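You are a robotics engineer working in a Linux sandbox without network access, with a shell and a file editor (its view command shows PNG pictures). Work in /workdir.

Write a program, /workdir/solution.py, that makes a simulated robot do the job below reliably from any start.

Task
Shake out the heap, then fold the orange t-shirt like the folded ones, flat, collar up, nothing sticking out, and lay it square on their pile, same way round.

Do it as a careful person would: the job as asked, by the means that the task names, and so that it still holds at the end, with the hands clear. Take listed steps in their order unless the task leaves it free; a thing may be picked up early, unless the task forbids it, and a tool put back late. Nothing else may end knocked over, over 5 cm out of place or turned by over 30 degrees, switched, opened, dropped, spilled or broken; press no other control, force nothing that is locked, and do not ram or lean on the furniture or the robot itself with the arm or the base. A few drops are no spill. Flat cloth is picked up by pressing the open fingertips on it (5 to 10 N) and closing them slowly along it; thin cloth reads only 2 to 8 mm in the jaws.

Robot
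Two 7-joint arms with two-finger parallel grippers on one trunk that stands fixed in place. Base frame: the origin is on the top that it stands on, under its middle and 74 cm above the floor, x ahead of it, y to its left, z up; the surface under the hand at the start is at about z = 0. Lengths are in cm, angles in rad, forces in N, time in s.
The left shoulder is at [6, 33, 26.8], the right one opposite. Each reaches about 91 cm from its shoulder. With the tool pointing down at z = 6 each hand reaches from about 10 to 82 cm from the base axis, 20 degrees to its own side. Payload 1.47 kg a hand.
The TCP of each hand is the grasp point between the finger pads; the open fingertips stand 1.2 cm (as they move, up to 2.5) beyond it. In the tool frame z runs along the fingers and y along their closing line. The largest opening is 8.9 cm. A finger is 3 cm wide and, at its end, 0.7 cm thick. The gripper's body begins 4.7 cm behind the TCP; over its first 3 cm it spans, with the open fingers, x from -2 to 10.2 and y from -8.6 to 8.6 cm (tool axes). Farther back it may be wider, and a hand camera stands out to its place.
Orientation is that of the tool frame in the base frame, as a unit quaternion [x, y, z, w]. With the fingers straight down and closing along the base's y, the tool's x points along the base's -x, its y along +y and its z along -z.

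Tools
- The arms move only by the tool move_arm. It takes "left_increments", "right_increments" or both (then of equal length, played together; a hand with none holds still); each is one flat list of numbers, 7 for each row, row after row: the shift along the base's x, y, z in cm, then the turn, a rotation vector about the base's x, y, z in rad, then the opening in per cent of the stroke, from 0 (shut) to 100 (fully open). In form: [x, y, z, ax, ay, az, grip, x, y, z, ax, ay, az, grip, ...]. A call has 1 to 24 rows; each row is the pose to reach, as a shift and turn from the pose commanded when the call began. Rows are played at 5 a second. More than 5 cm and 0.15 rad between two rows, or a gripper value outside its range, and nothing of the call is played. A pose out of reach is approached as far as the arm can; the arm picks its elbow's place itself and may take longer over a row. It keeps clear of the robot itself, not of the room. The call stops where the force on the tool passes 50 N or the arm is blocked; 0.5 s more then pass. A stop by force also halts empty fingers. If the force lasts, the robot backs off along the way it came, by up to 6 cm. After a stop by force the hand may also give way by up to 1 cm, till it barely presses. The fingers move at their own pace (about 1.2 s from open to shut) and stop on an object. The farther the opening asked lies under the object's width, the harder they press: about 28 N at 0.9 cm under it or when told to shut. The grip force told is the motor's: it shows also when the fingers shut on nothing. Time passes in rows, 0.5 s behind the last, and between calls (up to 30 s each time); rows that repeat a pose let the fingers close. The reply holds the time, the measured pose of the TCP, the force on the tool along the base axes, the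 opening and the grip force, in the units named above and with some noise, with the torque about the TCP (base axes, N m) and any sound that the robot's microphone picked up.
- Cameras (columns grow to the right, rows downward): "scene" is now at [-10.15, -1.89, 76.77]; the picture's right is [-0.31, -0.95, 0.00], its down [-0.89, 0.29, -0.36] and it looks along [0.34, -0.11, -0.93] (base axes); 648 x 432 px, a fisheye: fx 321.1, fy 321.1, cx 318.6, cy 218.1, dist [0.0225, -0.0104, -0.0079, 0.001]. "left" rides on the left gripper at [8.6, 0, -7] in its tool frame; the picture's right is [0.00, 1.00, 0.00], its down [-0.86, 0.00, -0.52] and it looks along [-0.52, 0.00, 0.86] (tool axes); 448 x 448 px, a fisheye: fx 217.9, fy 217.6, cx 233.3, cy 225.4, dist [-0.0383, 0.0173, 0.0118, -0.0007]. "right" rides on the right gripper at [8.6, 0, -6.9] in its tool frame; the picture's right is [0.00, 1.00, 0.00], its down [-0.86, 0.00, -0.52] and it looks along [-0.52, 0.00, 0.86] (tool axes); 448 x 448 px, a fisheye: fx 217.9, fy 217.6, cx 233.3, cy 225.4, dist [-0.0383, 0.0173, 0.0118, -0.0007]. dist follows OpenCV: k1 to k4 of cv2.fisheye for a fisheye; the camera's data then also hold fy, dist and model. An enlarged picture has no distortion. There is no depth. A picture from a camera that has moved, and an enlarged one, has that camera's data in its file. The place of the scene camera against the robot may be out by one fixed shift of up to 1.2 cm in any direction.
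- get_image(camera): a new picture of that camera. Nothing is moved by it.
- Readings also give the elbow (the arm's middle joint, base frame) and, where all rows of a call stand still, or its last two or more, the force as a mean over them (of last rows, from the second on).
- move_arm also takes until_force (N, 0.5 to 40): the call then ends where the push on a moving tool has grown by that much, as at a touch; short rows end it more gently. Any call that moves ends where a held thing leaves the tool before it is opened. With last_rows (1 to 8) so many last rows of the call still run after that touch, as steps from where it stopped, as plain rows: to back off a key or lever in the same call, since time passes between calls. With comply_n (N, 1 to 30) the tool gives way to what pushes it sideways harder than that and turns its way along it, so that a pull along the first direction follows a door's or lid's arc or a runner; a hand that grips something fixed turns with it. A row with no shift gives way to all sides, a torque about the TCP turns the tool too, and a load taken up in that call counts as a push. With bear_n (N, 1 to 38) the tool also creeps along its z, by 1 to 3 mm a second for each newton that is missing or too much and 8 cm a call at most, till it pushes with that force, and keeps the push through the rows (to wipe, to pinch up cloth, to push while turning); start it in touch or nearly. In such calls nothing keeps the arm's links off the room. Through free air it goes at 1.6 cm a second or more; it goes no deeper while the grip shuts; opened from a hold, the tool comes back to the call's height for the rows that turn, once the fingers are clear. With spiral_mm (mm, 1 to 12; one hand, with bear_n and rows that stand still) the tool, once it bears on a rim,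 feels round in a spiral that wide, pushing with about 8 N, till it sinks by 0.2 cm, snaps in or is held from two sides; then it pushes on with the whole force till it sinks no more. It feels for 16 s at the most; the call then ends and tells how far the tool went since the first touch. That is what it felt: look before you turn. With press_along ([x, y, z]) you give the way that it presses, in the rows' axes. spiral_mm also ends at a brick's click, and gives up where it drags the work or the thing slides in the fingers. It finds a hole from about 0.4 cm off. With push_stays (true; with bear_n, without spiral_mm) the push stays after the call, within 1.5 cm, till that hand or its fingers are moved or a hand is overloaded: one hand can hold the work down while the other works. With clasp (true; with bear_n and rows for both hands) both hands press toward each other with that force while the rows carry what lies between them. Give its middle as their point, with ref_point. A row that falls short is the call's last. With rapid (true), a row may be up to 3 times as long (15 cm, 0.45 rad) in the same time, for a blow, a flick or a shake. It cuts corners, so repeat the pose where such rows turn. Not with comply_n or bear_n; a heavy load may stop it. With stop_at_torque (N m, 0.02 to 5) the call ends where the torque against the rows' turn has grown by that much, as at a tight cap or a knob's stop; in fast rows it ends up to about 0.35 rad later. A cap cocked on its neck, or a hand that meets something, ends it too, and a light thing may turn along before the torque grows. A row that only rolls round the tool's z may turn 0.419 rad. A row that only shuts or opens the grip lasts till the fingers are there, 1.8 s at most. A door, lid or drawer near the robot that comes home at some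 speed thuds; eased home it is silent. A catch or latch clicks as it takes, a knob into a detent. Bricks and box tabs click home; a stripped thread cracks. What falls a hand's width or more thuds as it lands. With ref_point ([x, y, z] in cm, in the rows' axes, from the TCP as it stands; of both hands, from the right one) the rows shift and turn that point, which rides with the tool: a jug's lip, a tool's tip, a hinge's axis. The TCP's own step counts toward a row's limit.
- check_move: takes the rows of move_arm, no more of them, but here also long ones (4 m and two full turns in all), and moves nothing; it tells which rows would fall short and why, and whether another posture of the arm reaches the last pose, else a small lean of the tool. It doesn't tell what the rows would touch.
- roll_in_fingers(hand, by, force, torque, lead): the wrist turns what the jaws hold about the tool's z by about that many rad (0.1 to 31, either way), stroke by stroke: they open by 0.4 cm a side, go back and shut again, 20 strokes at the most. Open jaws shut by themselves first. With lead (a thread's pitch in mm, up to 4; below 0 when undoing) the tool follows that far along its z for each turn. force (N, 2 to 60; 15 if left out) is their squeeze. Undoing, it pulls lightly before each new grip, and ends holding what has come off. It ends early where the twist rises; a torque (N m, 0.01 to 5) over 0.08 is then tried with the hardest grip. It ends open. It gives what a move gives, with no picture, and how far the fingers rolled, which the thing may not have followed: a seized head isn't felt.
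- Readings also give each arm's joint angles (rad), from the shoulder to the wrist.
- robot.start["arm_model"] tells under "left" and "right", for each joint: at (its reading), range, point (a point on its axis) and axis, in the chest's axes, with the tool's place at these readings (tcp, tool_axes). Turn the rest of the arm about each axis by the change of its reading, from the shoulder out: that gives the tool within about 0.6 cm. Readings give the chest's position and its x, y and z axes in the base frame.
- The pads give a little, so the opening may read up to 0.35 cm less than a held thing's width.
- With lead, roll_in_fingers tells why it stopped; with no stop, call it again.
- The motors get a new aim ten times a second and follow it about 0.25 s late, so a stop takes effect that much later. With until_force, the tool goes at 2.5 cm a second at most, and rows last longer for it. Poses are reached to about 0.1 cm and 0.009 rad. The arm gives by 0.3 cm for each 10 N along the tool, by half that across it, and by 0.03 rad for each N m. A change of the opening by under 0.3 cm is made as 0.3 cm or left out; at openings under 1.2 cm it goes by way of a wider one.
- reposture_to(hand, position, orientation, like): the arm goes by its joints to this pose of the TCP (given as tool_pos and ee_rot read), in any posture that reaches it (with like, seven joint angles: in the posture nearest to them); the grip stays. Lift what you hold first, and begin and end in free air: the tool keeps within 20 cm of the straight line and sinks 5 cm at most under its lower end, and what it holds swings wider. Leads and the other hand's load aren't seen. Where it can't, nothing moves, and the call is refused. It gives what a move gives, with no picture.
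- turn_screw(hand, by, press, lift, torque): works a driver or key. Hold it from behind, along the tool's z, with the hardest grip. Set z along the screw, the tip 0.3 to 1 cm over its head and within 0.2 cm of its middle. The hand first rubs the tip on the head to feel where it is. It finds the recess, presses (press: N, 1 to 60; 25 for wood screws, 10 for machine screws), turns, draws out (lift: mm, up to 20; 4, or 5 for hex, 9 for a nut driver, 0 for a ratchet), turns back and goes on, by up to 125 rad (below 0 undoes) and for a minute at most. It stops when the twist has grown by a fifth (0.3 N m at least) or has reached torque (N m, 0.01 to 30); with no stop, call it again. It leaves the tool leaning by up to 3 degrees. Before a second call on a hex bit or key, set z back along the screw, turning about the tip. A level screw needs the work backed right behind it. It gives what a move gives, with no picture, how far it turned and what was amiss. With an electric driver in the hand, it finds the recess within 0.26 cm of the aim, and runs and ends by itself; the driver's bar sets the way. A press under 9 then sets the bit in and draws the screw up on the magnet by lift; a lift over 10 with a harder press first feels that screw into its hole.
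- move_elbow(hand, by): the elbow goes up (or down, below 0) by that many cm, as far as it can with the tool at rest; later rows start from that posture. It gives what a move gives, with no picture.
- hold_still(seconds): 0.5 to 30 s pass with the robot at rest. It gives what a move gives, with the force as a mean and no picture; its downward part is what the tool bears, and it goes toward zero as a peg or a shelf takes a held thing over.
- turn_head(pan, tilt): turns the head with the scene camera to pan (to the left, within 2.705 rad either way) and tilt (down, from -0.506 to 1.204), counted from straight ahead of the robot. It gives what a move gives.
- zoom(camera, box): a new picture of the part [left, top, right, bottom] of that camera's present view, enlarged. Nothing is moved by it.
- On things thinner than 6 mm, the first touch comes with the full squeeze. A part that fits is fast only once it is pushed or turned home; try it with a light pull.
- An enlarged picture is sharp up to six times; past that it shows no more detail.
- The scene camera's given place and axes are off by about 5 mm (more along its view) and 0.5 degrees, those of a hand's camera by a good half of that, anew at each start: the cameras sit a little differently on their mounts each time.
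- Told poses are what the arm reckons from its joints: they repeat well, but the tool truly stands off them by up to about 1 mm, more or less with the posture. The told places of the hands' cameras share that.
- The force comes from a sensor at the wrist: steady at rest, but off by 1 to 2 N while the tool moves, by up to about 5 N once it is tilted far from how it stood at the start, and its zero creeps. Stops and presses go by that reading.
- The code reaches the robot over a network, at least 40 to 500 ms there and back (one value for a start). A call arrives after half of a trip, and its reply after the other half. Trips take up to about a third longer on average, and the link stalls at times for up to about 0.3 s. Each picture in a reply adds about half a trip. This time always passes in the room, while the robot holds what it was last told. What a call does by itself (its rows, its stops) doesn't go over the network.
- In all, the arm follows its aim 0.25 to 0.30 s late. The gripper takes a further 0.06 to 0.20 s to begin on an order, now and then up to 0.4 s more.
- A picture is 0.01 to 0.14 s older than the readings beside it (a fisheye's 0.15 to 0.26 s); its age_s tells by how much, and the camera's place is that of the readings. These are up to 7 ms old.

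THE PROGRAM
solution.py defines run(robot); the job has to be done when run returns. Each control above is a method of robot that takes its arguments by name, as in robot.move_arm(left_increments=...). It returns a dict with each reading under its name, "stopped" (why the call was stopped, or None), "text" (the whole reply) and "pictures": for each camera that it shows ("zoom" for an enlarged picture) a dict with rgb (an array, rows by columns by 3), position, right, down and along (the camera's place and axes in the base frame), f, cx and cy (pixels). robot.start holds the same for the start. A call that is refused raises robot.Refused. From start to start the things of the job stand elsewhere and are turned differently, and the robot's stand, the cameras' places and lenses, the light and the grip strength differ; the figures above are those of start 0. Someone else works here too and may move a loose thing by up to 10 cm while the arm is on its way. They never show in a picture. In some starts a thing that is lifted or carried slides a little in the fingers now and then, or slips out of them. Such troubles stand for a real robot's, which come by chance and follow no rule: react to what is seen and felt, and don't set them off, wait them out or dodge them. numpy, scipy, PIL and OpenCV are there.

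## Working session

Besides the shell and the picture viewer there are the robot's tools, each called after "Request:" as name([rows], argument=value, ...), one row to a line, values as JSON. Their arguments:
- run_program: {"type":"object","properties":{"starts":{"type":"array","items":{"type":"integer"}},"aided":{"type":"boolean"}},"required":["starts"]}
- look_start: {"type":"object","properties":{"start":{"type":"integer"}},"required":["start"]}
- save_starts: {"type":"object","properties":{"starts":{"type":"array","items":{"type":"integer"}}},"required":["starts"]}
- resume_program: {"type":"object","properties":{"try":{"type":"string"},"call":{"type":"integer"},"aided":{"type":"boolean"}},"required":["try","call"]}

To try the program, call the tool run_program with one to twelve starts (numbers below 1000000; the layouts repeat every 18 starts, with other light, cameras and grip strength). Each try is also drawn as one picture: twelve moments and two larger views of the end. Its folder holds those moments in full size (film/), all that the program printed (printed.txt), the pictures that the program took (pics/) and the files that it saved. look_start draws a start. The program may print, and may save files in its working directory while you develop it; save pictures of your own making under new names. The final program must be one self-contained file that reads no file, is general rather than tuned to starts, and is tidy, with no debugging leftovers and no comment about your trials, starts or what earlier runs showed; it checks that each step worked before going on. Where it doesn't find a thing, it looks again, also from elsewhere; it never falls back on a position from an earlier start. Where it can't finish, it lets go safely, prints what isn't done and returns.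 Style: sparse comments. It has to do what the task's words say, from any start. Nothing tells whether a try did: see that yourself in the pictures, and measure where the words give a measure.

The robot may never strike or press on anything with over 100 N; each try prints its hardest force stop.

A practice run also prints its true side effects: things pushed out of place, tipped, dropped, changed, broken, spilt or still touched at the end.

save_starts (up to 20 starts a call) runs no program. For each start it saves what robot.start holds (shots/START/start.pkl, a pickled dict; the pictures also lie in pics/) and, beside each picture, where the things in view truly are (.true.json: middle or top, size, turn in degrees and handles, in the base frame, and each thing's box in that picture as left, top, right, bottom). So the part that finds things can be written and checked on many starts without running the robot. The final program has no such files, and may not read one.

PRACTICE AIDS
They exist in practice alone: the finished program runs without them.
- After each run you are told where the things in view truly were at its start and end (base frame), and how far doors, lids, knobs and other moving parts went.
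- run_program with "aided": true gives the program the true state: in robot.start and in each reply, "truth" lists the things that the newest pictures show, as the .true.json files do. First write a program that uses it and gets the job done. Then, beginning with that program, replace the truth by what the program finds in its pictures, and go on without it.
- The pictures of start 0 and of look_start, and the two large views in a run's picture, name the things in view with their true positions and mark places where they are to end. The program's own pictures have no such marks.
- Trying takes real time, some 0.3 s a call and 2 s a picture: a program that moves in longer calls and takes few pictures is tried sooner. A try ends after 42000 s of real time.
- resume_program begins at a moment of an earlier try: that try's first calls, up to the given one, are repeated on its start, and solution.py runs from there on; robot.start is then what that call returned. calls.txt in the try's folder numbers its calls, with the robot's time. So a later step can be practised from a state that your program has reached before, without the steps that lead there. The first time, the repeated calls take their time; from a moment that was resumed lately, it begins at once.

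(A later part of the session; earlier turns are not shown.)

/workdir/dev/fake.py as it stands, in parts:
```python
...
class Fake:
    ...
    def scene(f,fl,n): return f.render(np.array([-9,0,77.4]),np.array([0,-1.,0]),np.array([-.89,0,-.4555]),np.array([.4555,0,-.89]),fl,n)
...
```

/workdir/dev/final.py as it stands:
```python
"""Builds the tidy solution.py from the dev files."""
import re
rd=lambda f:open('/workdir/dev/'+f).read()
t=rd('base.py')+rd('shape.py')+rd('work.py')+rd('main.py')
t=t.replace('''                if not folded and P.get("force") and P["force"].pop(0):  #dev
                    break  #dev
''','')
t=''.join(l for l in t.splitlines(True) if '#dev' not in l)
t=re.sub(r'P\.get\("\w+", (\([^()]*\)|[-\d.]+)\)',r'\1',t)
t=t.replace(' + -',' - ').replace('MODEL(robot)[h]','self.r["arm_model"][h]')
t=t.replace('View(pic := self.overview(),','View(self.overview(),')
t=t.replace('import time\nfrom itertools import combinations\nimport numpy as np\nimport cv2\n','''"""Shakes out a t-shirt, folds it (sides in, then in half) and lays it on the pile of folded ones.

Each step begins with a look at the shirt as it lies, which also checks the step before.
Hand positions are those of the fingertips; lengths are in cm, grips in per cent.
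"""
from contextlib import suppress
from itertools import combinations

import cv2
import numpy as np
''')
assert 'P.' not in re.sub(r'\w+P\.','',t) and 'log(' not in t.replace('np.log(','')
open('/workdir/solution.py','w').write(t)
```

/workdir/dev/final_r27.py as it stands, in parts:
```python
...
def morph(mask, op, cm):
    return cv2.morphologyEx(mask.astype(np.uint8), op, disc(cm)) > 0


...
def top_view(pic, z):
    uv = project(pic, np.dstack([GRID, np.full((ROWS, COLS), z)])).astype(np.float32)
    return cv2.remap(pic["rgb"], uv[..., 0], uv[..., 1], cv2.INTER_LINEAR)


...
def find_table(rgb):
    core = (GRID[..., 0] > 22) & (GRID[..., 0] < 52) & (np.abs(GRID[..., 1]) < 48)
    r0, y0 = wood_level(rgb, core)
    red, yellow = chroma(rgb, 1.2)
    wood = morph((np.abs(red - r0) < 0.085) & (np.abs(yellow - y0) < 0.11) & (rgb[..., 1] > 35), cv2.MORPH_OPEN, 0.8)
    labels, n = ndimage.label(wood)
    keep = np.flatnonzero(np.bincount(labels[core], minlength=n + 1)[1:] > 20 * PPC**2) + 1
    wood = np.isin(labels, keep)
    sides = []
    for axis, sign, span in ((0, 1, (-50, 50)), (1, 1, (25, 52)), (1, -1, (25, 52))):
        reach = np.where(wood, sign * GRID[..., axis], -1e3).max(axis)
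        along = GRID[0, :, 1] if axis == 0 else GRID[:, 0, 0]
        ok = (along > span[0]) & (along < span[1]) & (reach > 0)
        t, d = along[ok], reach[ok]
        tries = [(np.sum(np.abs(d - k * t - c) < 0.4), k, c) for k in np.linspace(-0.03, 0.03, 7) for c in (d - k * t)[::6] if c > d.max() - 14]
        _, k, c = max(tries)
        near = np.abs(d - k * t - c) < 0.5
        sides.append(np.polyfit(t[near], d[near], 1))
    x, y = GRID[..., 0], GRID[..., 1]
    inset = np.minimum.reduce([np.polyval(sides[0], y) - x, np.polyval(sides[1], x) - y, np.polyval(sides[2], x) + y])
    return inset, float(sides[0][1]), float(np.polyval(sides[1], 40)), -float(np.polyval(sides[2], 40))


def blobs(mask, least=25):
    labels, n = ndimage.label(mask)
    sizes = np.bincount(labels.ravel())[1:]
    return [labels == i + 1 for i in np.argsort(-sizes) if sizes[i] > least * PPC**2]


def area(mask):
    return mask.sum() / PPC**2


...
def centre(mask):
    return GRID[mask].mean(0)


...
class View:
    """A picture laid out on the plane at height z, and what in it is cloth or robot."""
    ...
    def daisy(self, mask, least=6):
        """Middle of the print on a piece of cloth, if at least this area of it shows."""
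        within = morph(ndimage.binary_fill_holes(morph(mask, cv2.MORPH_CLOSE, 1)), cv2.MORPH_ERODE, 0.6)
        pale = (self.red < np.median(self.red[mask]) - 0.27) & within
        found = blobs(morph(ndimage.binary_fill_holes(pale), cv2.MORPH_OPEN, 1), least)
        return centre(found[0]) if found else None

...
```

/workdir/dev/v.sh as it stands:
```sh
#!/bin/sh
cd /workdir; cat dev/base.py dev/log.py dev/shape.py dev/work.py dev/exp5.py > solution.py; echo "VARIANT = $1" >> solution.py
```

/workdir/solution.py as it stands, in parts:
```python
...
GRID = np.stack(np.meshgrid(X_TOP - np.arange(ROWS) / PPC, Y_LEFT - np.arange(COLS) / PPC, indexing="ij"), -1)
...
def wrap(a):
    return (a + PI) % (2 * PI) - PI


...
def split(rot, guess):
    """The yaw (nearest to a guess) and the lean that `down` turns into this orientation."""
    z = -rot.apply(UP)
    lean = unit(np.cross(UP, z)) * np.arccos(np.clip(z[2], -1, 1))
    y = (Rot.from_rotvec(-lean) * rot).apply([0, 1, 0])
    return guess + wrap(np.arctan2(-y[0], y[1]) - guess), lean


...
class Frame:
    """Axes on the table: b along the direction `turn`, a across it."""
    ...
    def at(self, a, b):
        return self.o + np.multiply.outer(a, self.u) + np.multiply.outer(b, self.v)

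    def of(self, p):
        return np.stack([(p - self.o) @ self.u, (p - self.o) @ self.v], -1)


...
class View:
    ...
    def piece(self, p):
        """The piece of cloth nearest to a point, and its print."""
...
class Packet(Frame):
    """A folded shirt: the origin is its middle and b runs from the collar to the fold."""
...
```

```bash
cd /workdir; python3 - <<'E'
def sub(f,a,b):
    t=open(f).read(); assert t.count(a)==1,(a,t.count(a)); open(f,'w').write(t.replace(a,b))
sub('dev/base.py','''    wood = morph((np.abs(red - r0) < 0.085) & (np.abs(yellow - y0) < 0.11) & (rgb[..., 1] > 35), cv2.MORPH_OPEN, 0.8)
''','''    palest = y0 - 0.11 - 0.12 * (rgb[..., 0] > 235)  # sunlit wood loses its colour
    wood = morph((red > r0 - 0.235) & (red < r0 + 0.085) & (yellow > palest) & (yellow < y0 + 0.11) & (rgb[..., 1] > 35), cv2.MORPH_OPEN, 0.8)
''')
E
python3 dev/final.py; diff dev/final_r27.py solution.py
cat > dev/t26.py <<'E'
import sys,json,glob,cv2,numpy as np
sys.path.insert(0,'/workdir'); import solution as S
def load(f):
    p=json.load(open(f[:-4]+'.json')); p['rgb']=cv2.imread(f)[...,::-1].copy(); return p
for f in sorted(glob.glob('/workdir/runs/027_start424/pics/0*scene.png')):
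    p=load(f); inset,*e=S.find_table(S.top_view(p,0)); v=S.View(p,3,inset)
    print(f[-13:],np.round(e,1),[(round(S.area(m)),S.centre(m).round(1),v.daisy(m)) for m in S.blobs(v.cloth,100)])
E
python3 dev/t26.py
for r in 018 020 021 027; do for d in runs/${r}_*; do tail -1 $d/calls.txt | awk '{printf "%d ", $2}'; done; echo; done
for d in runs/020_*; do grep "^#" $d/log.txt | tail -1 | cut -c1-70; done; grep "^#" runs/020_start352/log.txt | awk 'NR%25==0' | cut -c1-70
```

```text
106c106,107
<     wood = morph((np.abs(red - r0) < 0.085) & (np.abs(yellow - y0) < 0.11) & (rgb[..., 1] > 35), cv2.MORPH_OPEN, 0.8)
---
>     palest = y0 - 0.11 - 0.12 * (rgb[..., 0] > 235)  # sunlit wood loses its colour
>     wood = morph((red > r0 - 0.235) & (red < r0 + 0.085) & (yellow > palest) & (yellow < y0 + 0.11) & (rgb[..., 1] > 35), cv2.MORPH_OPEN, 0.8)
000_scene.png [ 62.1  62.5 -63.2] [(505, array([39. , 36.1]), array([45.95514019, 35.3329773 ])), (313, array([ 37.5, -25.7]), None)]
005_scene.png [ 62.   62.6 -63.1] [(500, array([39. , 36.1]), array([45.94058355, 35.35013263])), (318, array([ 37.5, -25.7]), None)]
008_scene.png [ 61.8  62.5 -63. ] [(492, array([38.7, 36.1]), array([45.79527559, 35.31102362])), (321, array([ 37.4, -25.7]), None)]
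011_scene.png [ 62.3  62.5 -63.4] [(489, array([39., 36.]), array([46.07513514, 35.31081081])), (318, array([ 37.7, -25.8]), None)]
014_scene.png [ 61.6  62.4 -63. ] [(483, array([38.5, 36. ]), array([45.61116883, 35.23220779])), (322, array([ 37.3, -25.7]), None)]
017_scene.png [ 62.1  62.5 -63.1] [(488, array([38.9, 36.1]), array([46.03875163, 35.28140442])), (317, array([ 37.5, -25.7]), None)]
259 436 394 231 267 328 434 265 325 452 467 283 
234 591 233 518 327 334 517 509 277 261 579 203 
128 269 145 627 563 457 228 140 129 157 206 155 
239 770 304 137 153 18 162 139 126 143 145 149 
#109 dev_zoom:zoom t=234.1 (+0.0, real 4/6319)  
#272 zoom:zoom t=591.0 (+0.0, real 2/13241)  
#122 dev_zoom:zoom t=232.8 (+0.0, real 3/6640)  
#258 zoom:zoom t=518.4 (+0.0, real 2/13150)  
#163 dev_zoom:zoom t=327.2 (+0.0, real 3/8638)  
#166 dev_zoom:zoom t=334.3 (+0.0, real 2/8999)  
#258 zoom:zoom t=517.0 (+0.0, real 2/13009)  
#259 dev_zoom:zoom t=508.7 (+0.0, real 2/13353)  
#136 dev_zoom:zoom t=277.5 (+0.0, real 3/7685)  
#137 dev_zoom:zoom t=261.5 (+0.0, real 2/8027)  
#257 zoom:zoom t=578.8 (+0.0, real 2/13310)  
#109 dev_zoom:zoom t=203.5 (+0.0, real 3/6288)  
#25 pinch:move_arm t=36.5 (+2.8, real 6/1024) | l [33.8, -3.0, 14.5] F
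#50 park:move_arm t=93.4 (+2.7, real 27/2974) | l [29.0, 46.0, 30.5] F
#75 zoom:zoom t=139.9 (+0.0, real 5/4439)  
#100 hand_picture:get_image t=186.0 (+0.0, real 2/5427)  
#125 move:move_arm t=241.6 (+3.1, real 175/7484) | l [32.6, 43.6, 8.5]
#150 zoom:zoom t=289.2 (+0.0, real 3/9092)  
#175 zoom:zoom t=341.6 (+0.0, real 2/10248)  
#200 move:move_arm t=393.6 (+5.8, real 143/11240) | l [15.5, 17.2, 3.1
#225 pinch:move_arm t=438.4 (+3.3, real 36/11873) | l [55.0, 6.0, 2.3]
#250 stroke:move_arm t=496.5 (+3.9, real 32/13239) | l [31.2, 43.5, 8.
```

```bash
cd /workdir; cp solution.py dev/final_r28.py; timeout 100 python3 dev/fake.py 0 2>&1 | tail -2; ls runs | grep -E "start(43[2-9]|44[0-9])$"
```

```text
Not done: the shirt is not neatly folded on its pile (it would not come out neat).
```

Request:
run_program(starts=[424,432,433,434,435,437,438,439,440,443,445,448], aided=false)

```text
start 424: the program ran to its end; ended at 230 s after 121 calls; force stops 0; side effects: none; picture: runs/028_start424/film.png
truly, at the start (base frame, cm): orange t-shirt middle [36.8, -26.2, 3.5], its own corners (two of the hem, then the upper outer ends) [[28.7, -25.6, 0.2], [36.6, -23.7, 0.2], [38.4, -35.8, 0.1], [30.8, -18.8, 0.4]], the middle of its top edge [44.7, -31.6, 0.1], 16% lying open; folded orange t-shirt middle [39.2, 34.9, 3.1], turned 87.0 degrees; folded orange t-shirt middle [38.3, 36.0, 1.0], turned 85.0 degrees
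truly, at the end (base frame, cm): orange t-shirt middle [40.0, 34.9, 5.5], its own corners (two of the hem, then the upper outer ends) [[28.6, 33.3, 5.5], [30.4, 39.7, 5.3], [37.3, 34.7, 5.7], [39.6, 29.3, 5.5]], the middle of its top edge [28.3, 34.2, 5.0], 27% lying open; folded orange t-shirt middle [39.2, 34.9, 3.1], turned 87.0 degrees; folded orange t-shirt middle [38.3, 36.0, 1.0], turned 85.0 degrees
The shirt lies folded on its pile.

start 432: the program ran to its end; ended at 129 s after 66 calls; force stops 0; side effects: none; picture: runs/028_start432/film.png
truly, at the start (base frame, cm): orange t-shirt middle [31.7, -3.8, 0.2], its own corners (two of the hem, then the upper outer ends) [[57.4, 14.8, 0.2], [57.9, -21.7, 0.3], [19.4, -31.5, 0.3], [18.6, 23.4, 0.3]], the middle of its top edge [9.3, -4.2, 0.2], 100% lying open; folded orange t-shirt middle [45.2, 37.6, 3.1], turned 78.0 degrees; folded orange t-shirt middle [44.5, 39.0, 1.0], turned 75.0 degrees
truly, at the end (base frame, cm): orange t-shirt middle [46.6, 37.7, 5.4], its own corners (two of the hem, then the upper outer ends) [[33.3, 35.8, 5.4], [35.5, 43.8, 5.3], [43.9, 42.4, 5.4], [47.6, 43.0, 5.5]], the middle of its top edge [36.6, 41.3, 4.6], 27% lying open; folded orange t-shirt middle [45.2, 37.6, 3.1], turned 78.0 degrees; folded orange t-shirt middle [44.5, 39.0, 1.0], turned 75.0 degrees
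The shirt lies folded on its pile.

start 433: the program ran to its end; ended at 349 s after 170 calls; force stops 0; side effects: none; picture: runs/028_start433/film.png
truly, at the start (base frame, cm): orange t-shirt middle [35.2, -22.9, 3.5], its own corners (two of the hem, then the upper outer ends) [[43.3, -23.4, 0.2], [35.4, -25.4, 0.2], [33.5, -13.2, 0.1], [41.2, -30.3, 0.4]], the middle of its top edge [27.3, -17.4, 0.1], 17% lying open; folded orange t-shirt middle [42.8, 39.5, 3.1], turned 87.0 degrees; folded orange t-shirt middle [42.0, 40.6, 1.0], turned 84.0 degrees
truly, at the end (base frame, cm): orange t-shirt middle [43.7, 40.0, 5.4], its own corners (two of the hem, then the upper outer ends) [[31.9, 35.9, 4.9], [32.9, 45.1, 4.5], [42.1, 42.7, 4.7], [43.6, 35.8, 4.7]], the middle of its top edge [32.6, 41.3, 4.6], 27% lying open; folded orange t-shirt middle [42.8, 39.5, 3.1], turned 87.0 degrees; folded orange t-shirt middle [42.0, 40.6, 1.0], turned 84.0 degrees
Looking again: a move was cut short.
The shirt lies folded on its pile.

start 434: the program ran to its end; ended at 128 s after 65 calls; force stops 0; side effects: none; picture: runs/028_start434/film.png
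truly, at the start (base frame, cm): orange t-shirt middle [37.4, -2.9, 0.2], its own corners (two of the hem, then the upper outer ends) [[64.1, 14.2, 0.2], [62.5, -22.2, 0.2], [23.5, -29.7, 0.3], [25.9, 25.1, 0.3]], the middle of its top edge [15.0, -1.9, 0.2], 100% lying open; folded orange t-shirt middle [43.9, 39.9, 3.1], turned 76.0 degrees; folded orange t-shirt middle [43.1, 41.2, 1.0], turned 74.0 degrees
truly, at the end (base frame, cm): orange t-shirt middle [45.3, 39.5, 5.3], its own corners (two of the hem, then the upper outer ends) [[32.9, 36.3, 5.0], [35.5, 44.3, 5.3], [42.2, 45.8, 5.1], [44.6, 44.7, 5.9]], the middle of its top edge [33.9, 42.3, 4.3], 28% lying open; folded orange t-shirt middle [43.9, 39.9, 3.1], turned 76.0 degrees; folded orange t-shirt middle [43.1, 41.2, 1.0], turned 74.0 degrees
The shirt lies folded on its pile.

start 435: the program ran to its end; ended at 148 s after 68 calls; force stops 0; side effects: none; picture: runs/028_start435/film.png
truly, at the start (base frame, cm): orange t-shirt middle [37.1, -2.2, 0.2], its own corners (two of the hem, then the upper outer ends) [[63.2, 15.8, 0.2], [62.9, -20.7, 0.3], [24.2, -29.5, 0.3], [24.7, 25.4, 0.3]], the middle of its top edge [14.7, -2.0, 0.2], 100% lying open; folded orange t-shirt middle [46.5, 38.9, 3.1], turned 80.0 degrees; folded orange t-shirt middle [45.7, 40.5, 1.0], turned 77.0 degrees
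truly, at the end (base frame, cm): orange t-shirt middle [48.5, 39.5, 5.4], its own corners (two of the hem, then the upper outer ends) [[36.0, 37.8, 6.2], [37.4, 44.5, 5.1], [46.3, 41.7, 4.7], [48.4, 44.8, 5.5]], the middle of its top edge [38.1, 41.8, 5.6], 27% lying open; folded orange t-shirt middle [46.5, 38.9, 3.1], turned 80.0 degrees; folded orange t-shirt middle [45.7, 40.5, 1.0], turned 77.0 degrees
The shirt lies folded on its pile.

start 437: the program ran to its end; ended at 170 s after 68 calls; force stops 0; side effects: none; picture: runs/028_start437/film.png
truly, at the start (base frame, cm): orange t-shirt middle [35.3, -2.4, 0.2], its own corners (two of the hem, then the upper outer ends) [[61.1, 16.0, 0.2], [61.4, -20.5, 0.3], [22.8, -29.9, 0.3], [22.4, 24.9, 0.3]], the middle of its top edge [12.9, -2.6, 0.2], 100% lying open; folded orange t-shirt middle [47.3, 39.7, 3.1], turned 93.0 degrees; folded orange t-shirt middle [46.2, 40.2, 1.0], turned 91.0 degrees
truly, at the end (base frame, cm): orange t-shirt middle [47.1, 40.4, 5.3], its own corners (two of the hem, then the upper outer ends) [[35.9, 35.2, 5.1], [35.1, 43.9, 5.0], [42.6, 45.3, 5.1], [44.6, 44.9, 6.2]], the middle of its top edge [36.0, 38.1, 4.7], 28% lying open; folded orange t-shirt middle [47.3, 39.7, 3.1], turned 93.0 degrees; folded orange t-shirt middle [46.2, 40.2, 1.0], turned 91.0 degrees
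The shirt lies folded on its pile.

start 438: the program ran to its end; ended at 363 s after 175 calls; force stops 0; side effects: none; picture: runs/028_start438/film.png
truly, at the start (base frame, cm): orange t-shirt middle [40.2, -32.9, 3.5], its own corners (two of the hem, then the upper outer ends) [[48.3, -33.4, 0.2], [40.4, -35.4, 0.2], [38.5, -23.2, 0.1], [46.2, -40.3, 0.4]], the middle of its top edge [32.3, -27.4, 0.1], 17% lying open; folded orange t-shirt middle [46.7, 29.0, 3.1], turned 93.0 degrees; folded orange t-shirt middle [45.6, 29.6, 1.0], turned 90.0 degrees
truly, at the end (base frame, cm): orange t-shirt middle [47.4, 28.3, 5.4], its own corners (two of the hem, then the upper outer ends) [[36.7, 23.4, 4.5], [37.1, 32.8, 4.7], [44.7, 29.8, 5.5], [47.5, 23.6, 5.0]], the middle of its top edge [35.8, 26.9, 4.3], 28% lying open; folded orange t-shirt middle [46.7, 29.0, 3.1], turned 93.0 degrees; folded orange t-shirt middle [45.6, 29.6, 1.0], turned 90.0 degrees
The shirt lies folded on its pile.

start 439: the program ran to its end; ended at 138 s after 65 calls; force stops 0; side effects: none; picture: runs/028_start439/film.png
truly, at the start (base frame, cm): orange t-shirt middle [36.7, -4.5, 0.2], its own corners (two of the hem, then the upper outer ends) [[60.9, 16.1, 0.2], [64.2, -20.3, 0.3], [26.6, -33.0, 0.3], [21.5, 21.7, 0.3]], the middle of its top edge [14.4, -6.6, 0.2], 100% lying open; folded orange t-shirt middle [45.3, 38.7, 3.1], turned 100.0 degrees; folded orange t-shirt middle [44.0, 38.6, 1.0], turned 97.0 degrees
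truly, at the end (base frame, cm): orange t-shirt middle [46.7, 39.2, 5.4], its own corners (two of the hem, then the upper outer ends) [[35.2, 32.3, 5.3], [34.4, 42.2, 4.8], [42.3, 46.2, 5.1], [46.8, 42.6, 6.5]], the middle of its top edge [35.1, 36.9, 4.3], 28% lying open; folded orange t-shirt middle [45.3, 38.7, 3.1], turned 100.0 degrees; folded orange t-shirt middle [44.0, 38.6, 1.0], turned 97.0 degrees
The shirt lies folded on its pile.

start 440: the program ran to its end; ended at 140 s after 66 calls; force stops 0; side effects: none; picture: runs/028_start440/film.png
truly, at the start (base frame, cm): orange t-shirt middle [32.5, -5.9, 0.2], its own corners (two of the hem, then the upper outer ends) [[59.8, 10.3, 0.2], [57.0, -26.1, 0.3], [17.8, -32.4, 0.3], [21.9, 22.4, 0.3]], the middle of its top edge [10.2, -4.3, 0.2], 100% lying open; folded orange t-shirt middle [42.0, 38.6, 3.1], turned 90.0 degrees; folded orange t-shirt middle [41.1, 39.5, 1.0], turned 87.0 degrees
truly, at the end (base frame, cm): orange t-shirt middle [42.3, 39.2, 5.3], its own corners (two of the hem, then the upper outer ends) [[30.3, 35.2, 5.3], [31.0, 43.7, 4.9], [38.0, 42.2, 4.9], [40.8, 44.5, 5.5]], the middle of its top edge [30.8, 37.1, 4.3], 27% lying open; folded orange t-shirt middle [42.0, 38.6, 3.1], turned 90.0 degrees; folded orange t-shirt middle [41.1, 39.5, 1.0], turned 87.0 degrees
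The shirt lies folded on its pile.

start 443: the program ran to its end; ended at 138 s after 67 calls; force stops 0; side effects: none; picture: runs/028_start443/film.png
truly, at the start (base frame, cm): orange t-shirt middle [37.5, -4.9, 0.2], its own corners (two of the hem, then the upper outer ends) [[63.7, 13.1, 0.2], [63.3, -23.4, 0.3], [24.5, -32.2, 0.3], [25.1, 22.7, 0.3]], the middle of its top edge [15.1, -4.7, 0.2], 100% lying open; folded orange t-shirt middle [47.6, 37.0, 3.1], turned 89.0 degrees; folded orange t-shirt middle [46.7, 37.9, 1.0], turned 87.0 degrees
truly, at the end (base frame, cm): orange t-shirt middle [48.4, 36.6, 5.4], its own corners (two of the hem, then the upper outer ends) [[37.3, 33.3, 5.1], [38.5, 41.3, 5.2], [44.6, 34.8, 4.6], [45.3, 41.1, 6.4]], the middle of its top edge [37.2, 36.3, 4.3], 27% lying open; folded orange t-shirt middle [47.6, 37.0, 3.1], turned 89.0 degrees; folded orange t-shirt middle [46.7, 37.9, 1.0], turned 87.0 degrees
The shirt lies folded on its pile.

start 445: the program ran to its end; ended at 137 s after 67 calls; force stops 0; side effects: none; picture: runs/028_start445/film.png
truly, at the start (base frame, cm): orange t-shirt middle [35.8, -4.7, 0.2], its own corners (two of the hem, then the upper outer ends) [[62.8, 12.0, 0.2], [60.6, -24.5, 0.3], [21.4, -31.3, 0.3], [24.8, 23.5, 0.3]], the middle of its top edge [13.4, -3.3, 0.2], 100% lying open; folded orange t-shirt middle [46.6, 39.8, 3.1], turned 83.0 degrees; folded orange t-shirt middle [45.8, 41.3, 1.0], turned 80.0 degrees
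truly, at the end (base frame, cm): orange t-shirt middle [48.0, 39.3, 5.3], its own corners (two of the hem, then the upper outer ends) [[35.6, 37.6, 4.7], [37.2, 45.4, 5.1], [48.1, 47.1, 5.1], [47.6, 37.5, 4.6]], the middle of its top edge [37.3, 41.5, 4.5], 27% lying open; folded orange t-shirt middle [46.6, 39.8, 3.1], turned 83.0 degrees; folded orange t-shirt middle [45.8, 41.3, 1.0], turned 80.0 degrees
The shirt lies folded on its pile.

start 448: the program ran to its end; ended at 137 s after 66 calls; force stops 0; side effects: none; picture: runs/028_start448/film.png
truly, at the start (base frame, cm): orange t-shirt middle [30.7, -0.2, 0.2], its own corners (two of the hem, then the upper outer ends) [[59.2, 13.8, 0.2], [53.5, -22.2, 0.3], [13.9, -25.3, 0.3], [22.4, 28.9, 0.3]], the middle of its top edge [8.6, 3.3, 0.2], 100% lying open; folded orange t-shirt middle [42.9, 41.7, 3.1], turned 91.0 degrees; folded orange t-shirt middle [41.9, 42.4, 1.0], turned 89.0 degrees
truly, at the end (base frame, cm): orange t-shirt middle [43.9, 41.9, 5.4], its own corners (two of the hem, then the upper outer ends) [[32.1, 37.4, 5.3], [34.5, 45.9, 5.6], [42.2, 44.7, 4.7], [43.4, 35.7, 5.0]], the middle of its top edge [32.0, 40.4, 4.6], 28% lying open; folded orange t-shirt middle [42.9, 41.7, 3.1], turned 91.0 degrees; folded orange t-shirt middle [41.9, 42.4, 1.0], turned 89.0 degrees
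The shirt lies folded on its pile.
```

```bash
cd /workdir; cmp solution.py dev/final_r28.py && echo same; python3 dev/fin3.py 28 424,432,433,434,435,437,438,439,440,443,445,448 480
```

```text
same
```

View /workdir/pics/m.png

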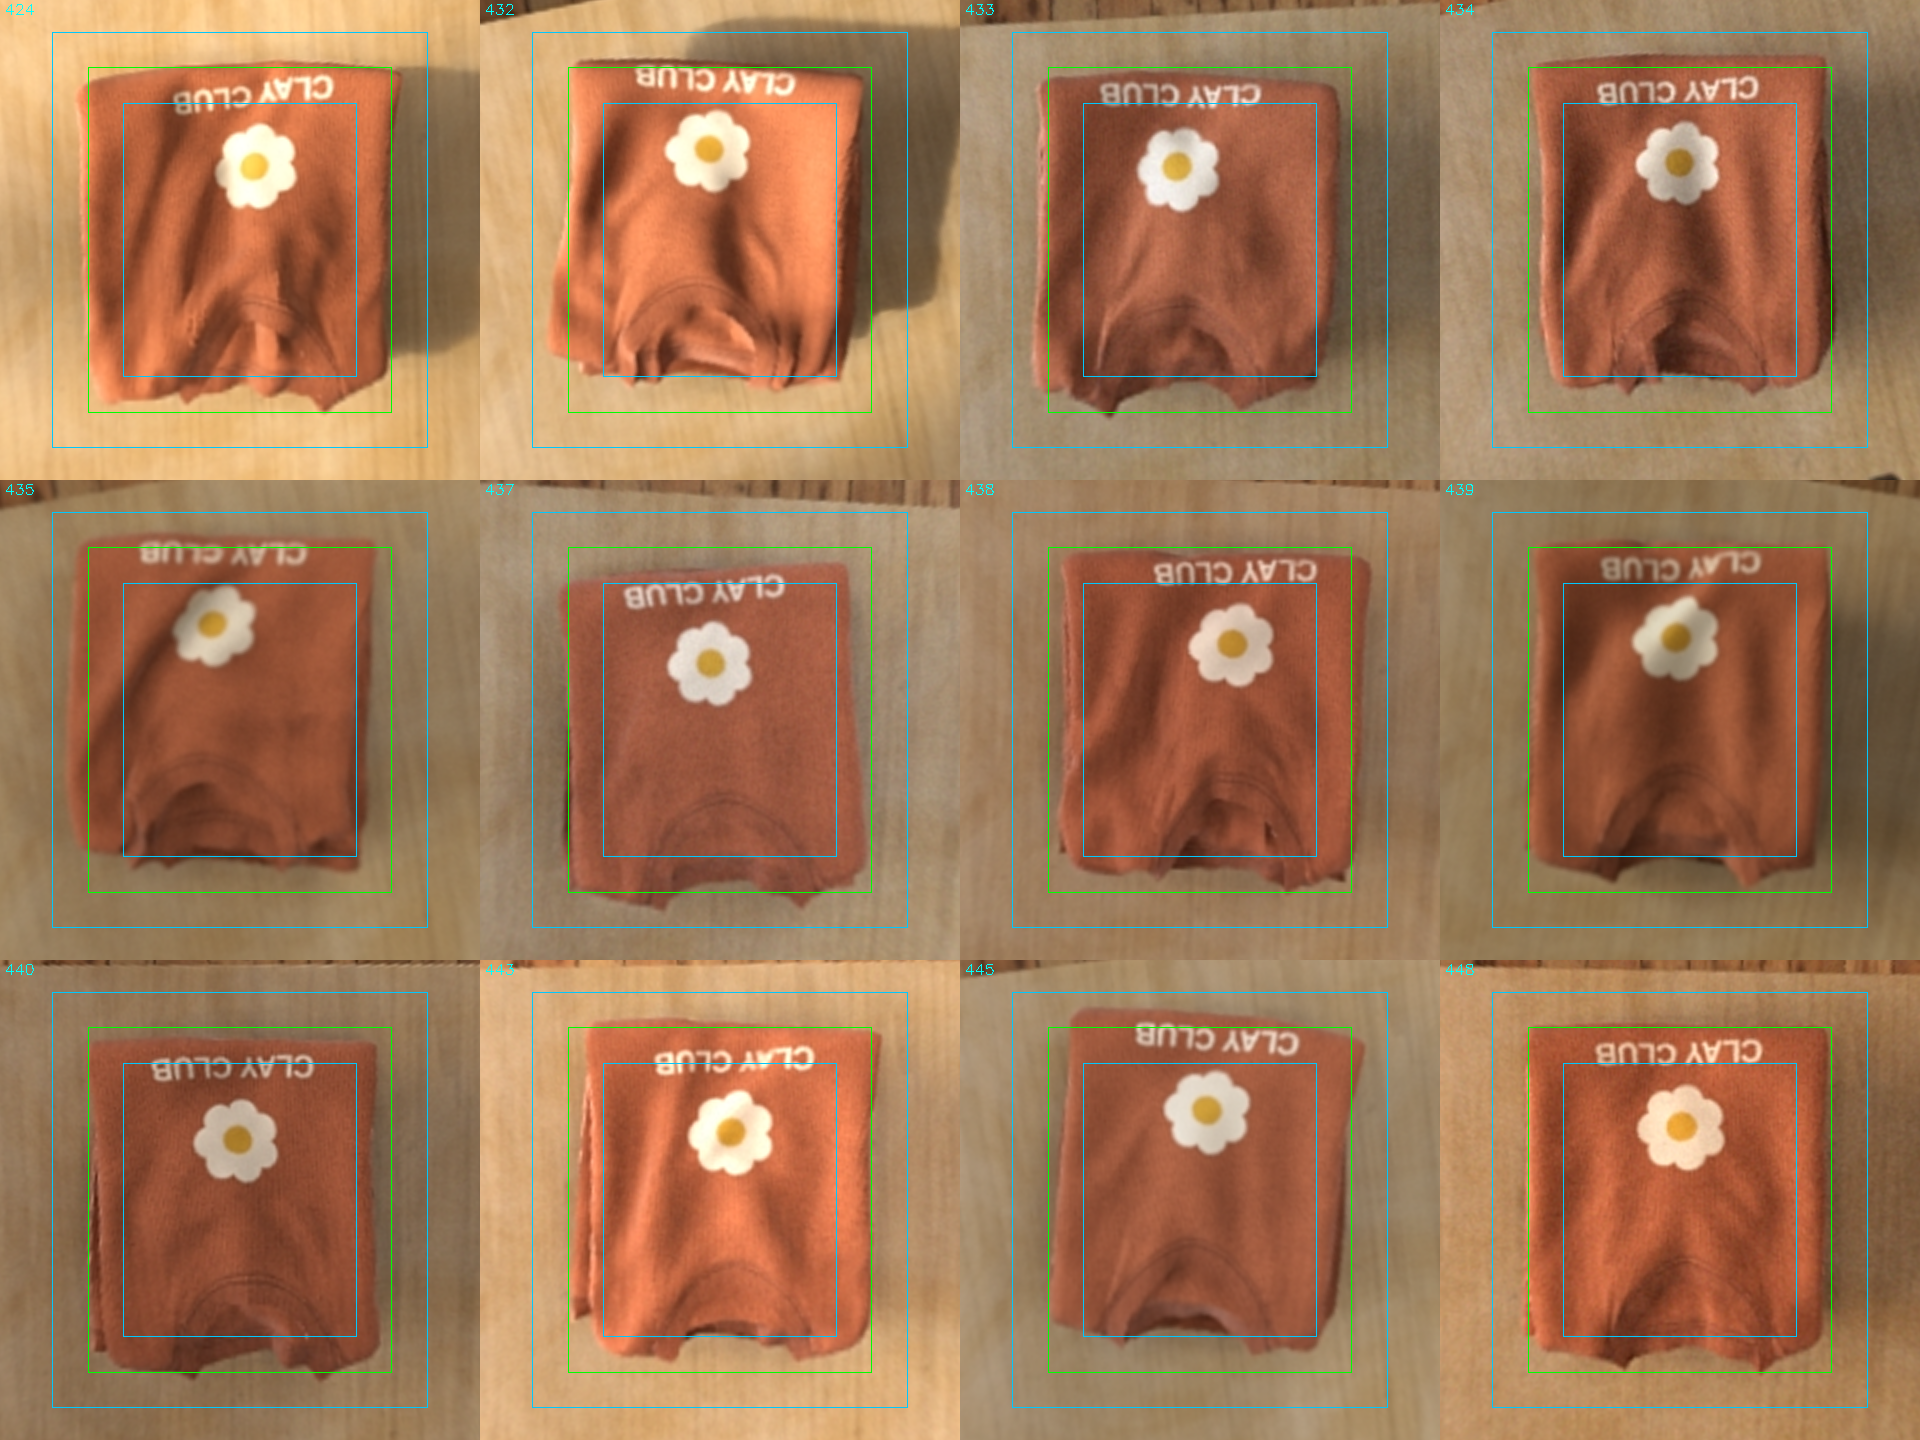

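```bash
cd /workdir; cat > dev/t27.py <<'E'
import sys,json,glob,cv2,numpy as np
sys.path.insert(0,'/workdir'); import solution as S
def load(f):
    p=json.load(open(f[:-4]+'.json')); p['rgb']=cv2.imread(f)[...,::-1].copy()
    v,u=np.mgrid[:448,:448]; du,dv=(u-p['cx'])/p['f'],(v-p['cy'])/p['f']
    p['rgb']*=((dv<0.05+np.clip(np.abs(du)-0.45,0,0.25))&(np.hypot(du,dv)<0.98))[...,None].astype(np.uint8)
    return p
inset=np.minimum(62-S.GRID[...,0],60-np.abs(S.GRID[...,1]))
for d in sorted(glob.glob('/workdir/runs/028_*')):
    s=int(d.split('start')[-1]); th=json.load(open(f'/workdir/shots/{s%18}/pics/000_scene.true.json'))['things']
    F=S.Frame(th[1]['centre'][:2],np.radians(th[1]['yaw']-90)); fs=sorted(glob.glob(d+'/pics/*left.png'))
    mask,spot=S.View(load(fs[-1]),5.6,inset).piece(F.o); k=S.Packet(mask,spot)
    mids=F.of(k.at(np.array([-.5,.5,0,0])*k.size[0],np.array([0,0,-.5,.5])*k.size[1]))
    e=np.array([mids[0,0]+10.75,mids[1,0]-10.75,mids[2,1]+12.2,mids[3,1]-12.2])
    print(s,'size',k.size.round(1),'vs 21.5x24.4; edge offsets',e.round(1),'turn',round(np.degrees(S.wrap(k.turn-F.turn))),'sticks out',round(k.bulge,1),'print off middle',round(k.spot[0],1))
E
timeout 100 python3 dev/t27.py; grep -nE "start [0-9]|#dev|open\(|imwrite|truth" solution.py
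```

```text
424 size [21.5 23.2] vs 21.5x24.4; edge offsets [-0.3 -0.3  1.3  0.1] turn 1 sticks out 1.3 print off middle 1.6
432 size [20.6 22.2] vs 21.5x24.4; edge offsets [-0.1 -1.   2.4  0.2] turn -3 sticks out 0.8 print off middle -0.5
433 size [21.1 22.5] vs 21.5x24.4; edge offsets [-0.8 -1.2  1.4 -0.6] turn -1 sticks out 1.3 print off middle -0.6
434 size [20.3 23.2] vs 21.5x24.4; edge offsets [ 0.9 -0.3  2.2  0.9] turn 1 sticks out 0.6 print off middle -0.3
435 size [21.1 23.1] vs 21.5x24.4; edge offsets [-1.3 -1.8  2.2  0.9] turn -2 sticks out 0.5 print off middle -0.4
437 size [20.5 23.1] vs 21.5x24.4; edge offsets [-0.1 -1.1 -0.1 -1.5] turn 3 sticks out 1.0 print off middle 0.2
438 size [21.1 22.7] vs 21.5x24.4; edge offsets [ 1.1  0.7  1.3 -0.4] turn -2 sticks out 0.8 print off middle 1.3
439 size [20.6 23.3] vs 21.5x24.4; edge offsets [ 0.3 -0.6  1.7  0.5] turn -2 sticks out 1.0 print off middle -0.2
440 size [20.  23.3] vs 21.5x24.4; edge offsets [ 0.2 -1.3  0.4 -0.6] turn 0 sticks out 0.7 print off middle 0.3
443 size [20.7 22.9] vs 21.5x24.4; edge offsets [ 0.7 -0.1  1.6  0.2] turn -1 sticks out 0.7 print off middle 0.5
445 size [20.2 22.8] vs 21.5x24.4; edge offsets [ 0.8 -0.5  2.5  0.8] turn -5 sticks out 0.6 print off middle 0.0
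448 size [21.  23.6] vs 21.5x24.4; edge offsets [-0.1 -0.6  1.1  0.3] turn -1 sticks out 0.6 print off middle 0.4
```

View /workdir/runs/028_start433/film.png

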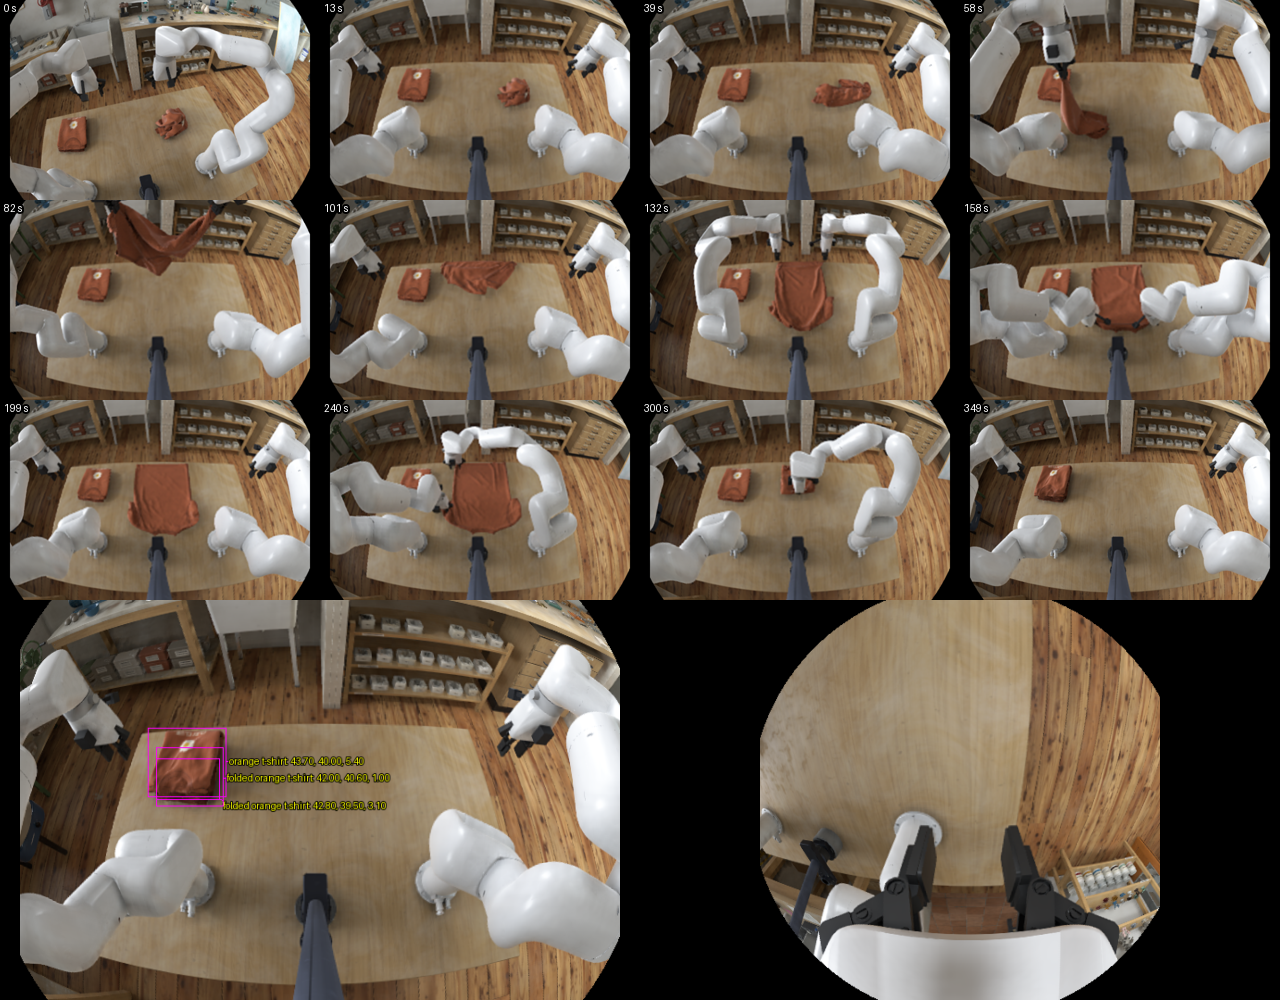

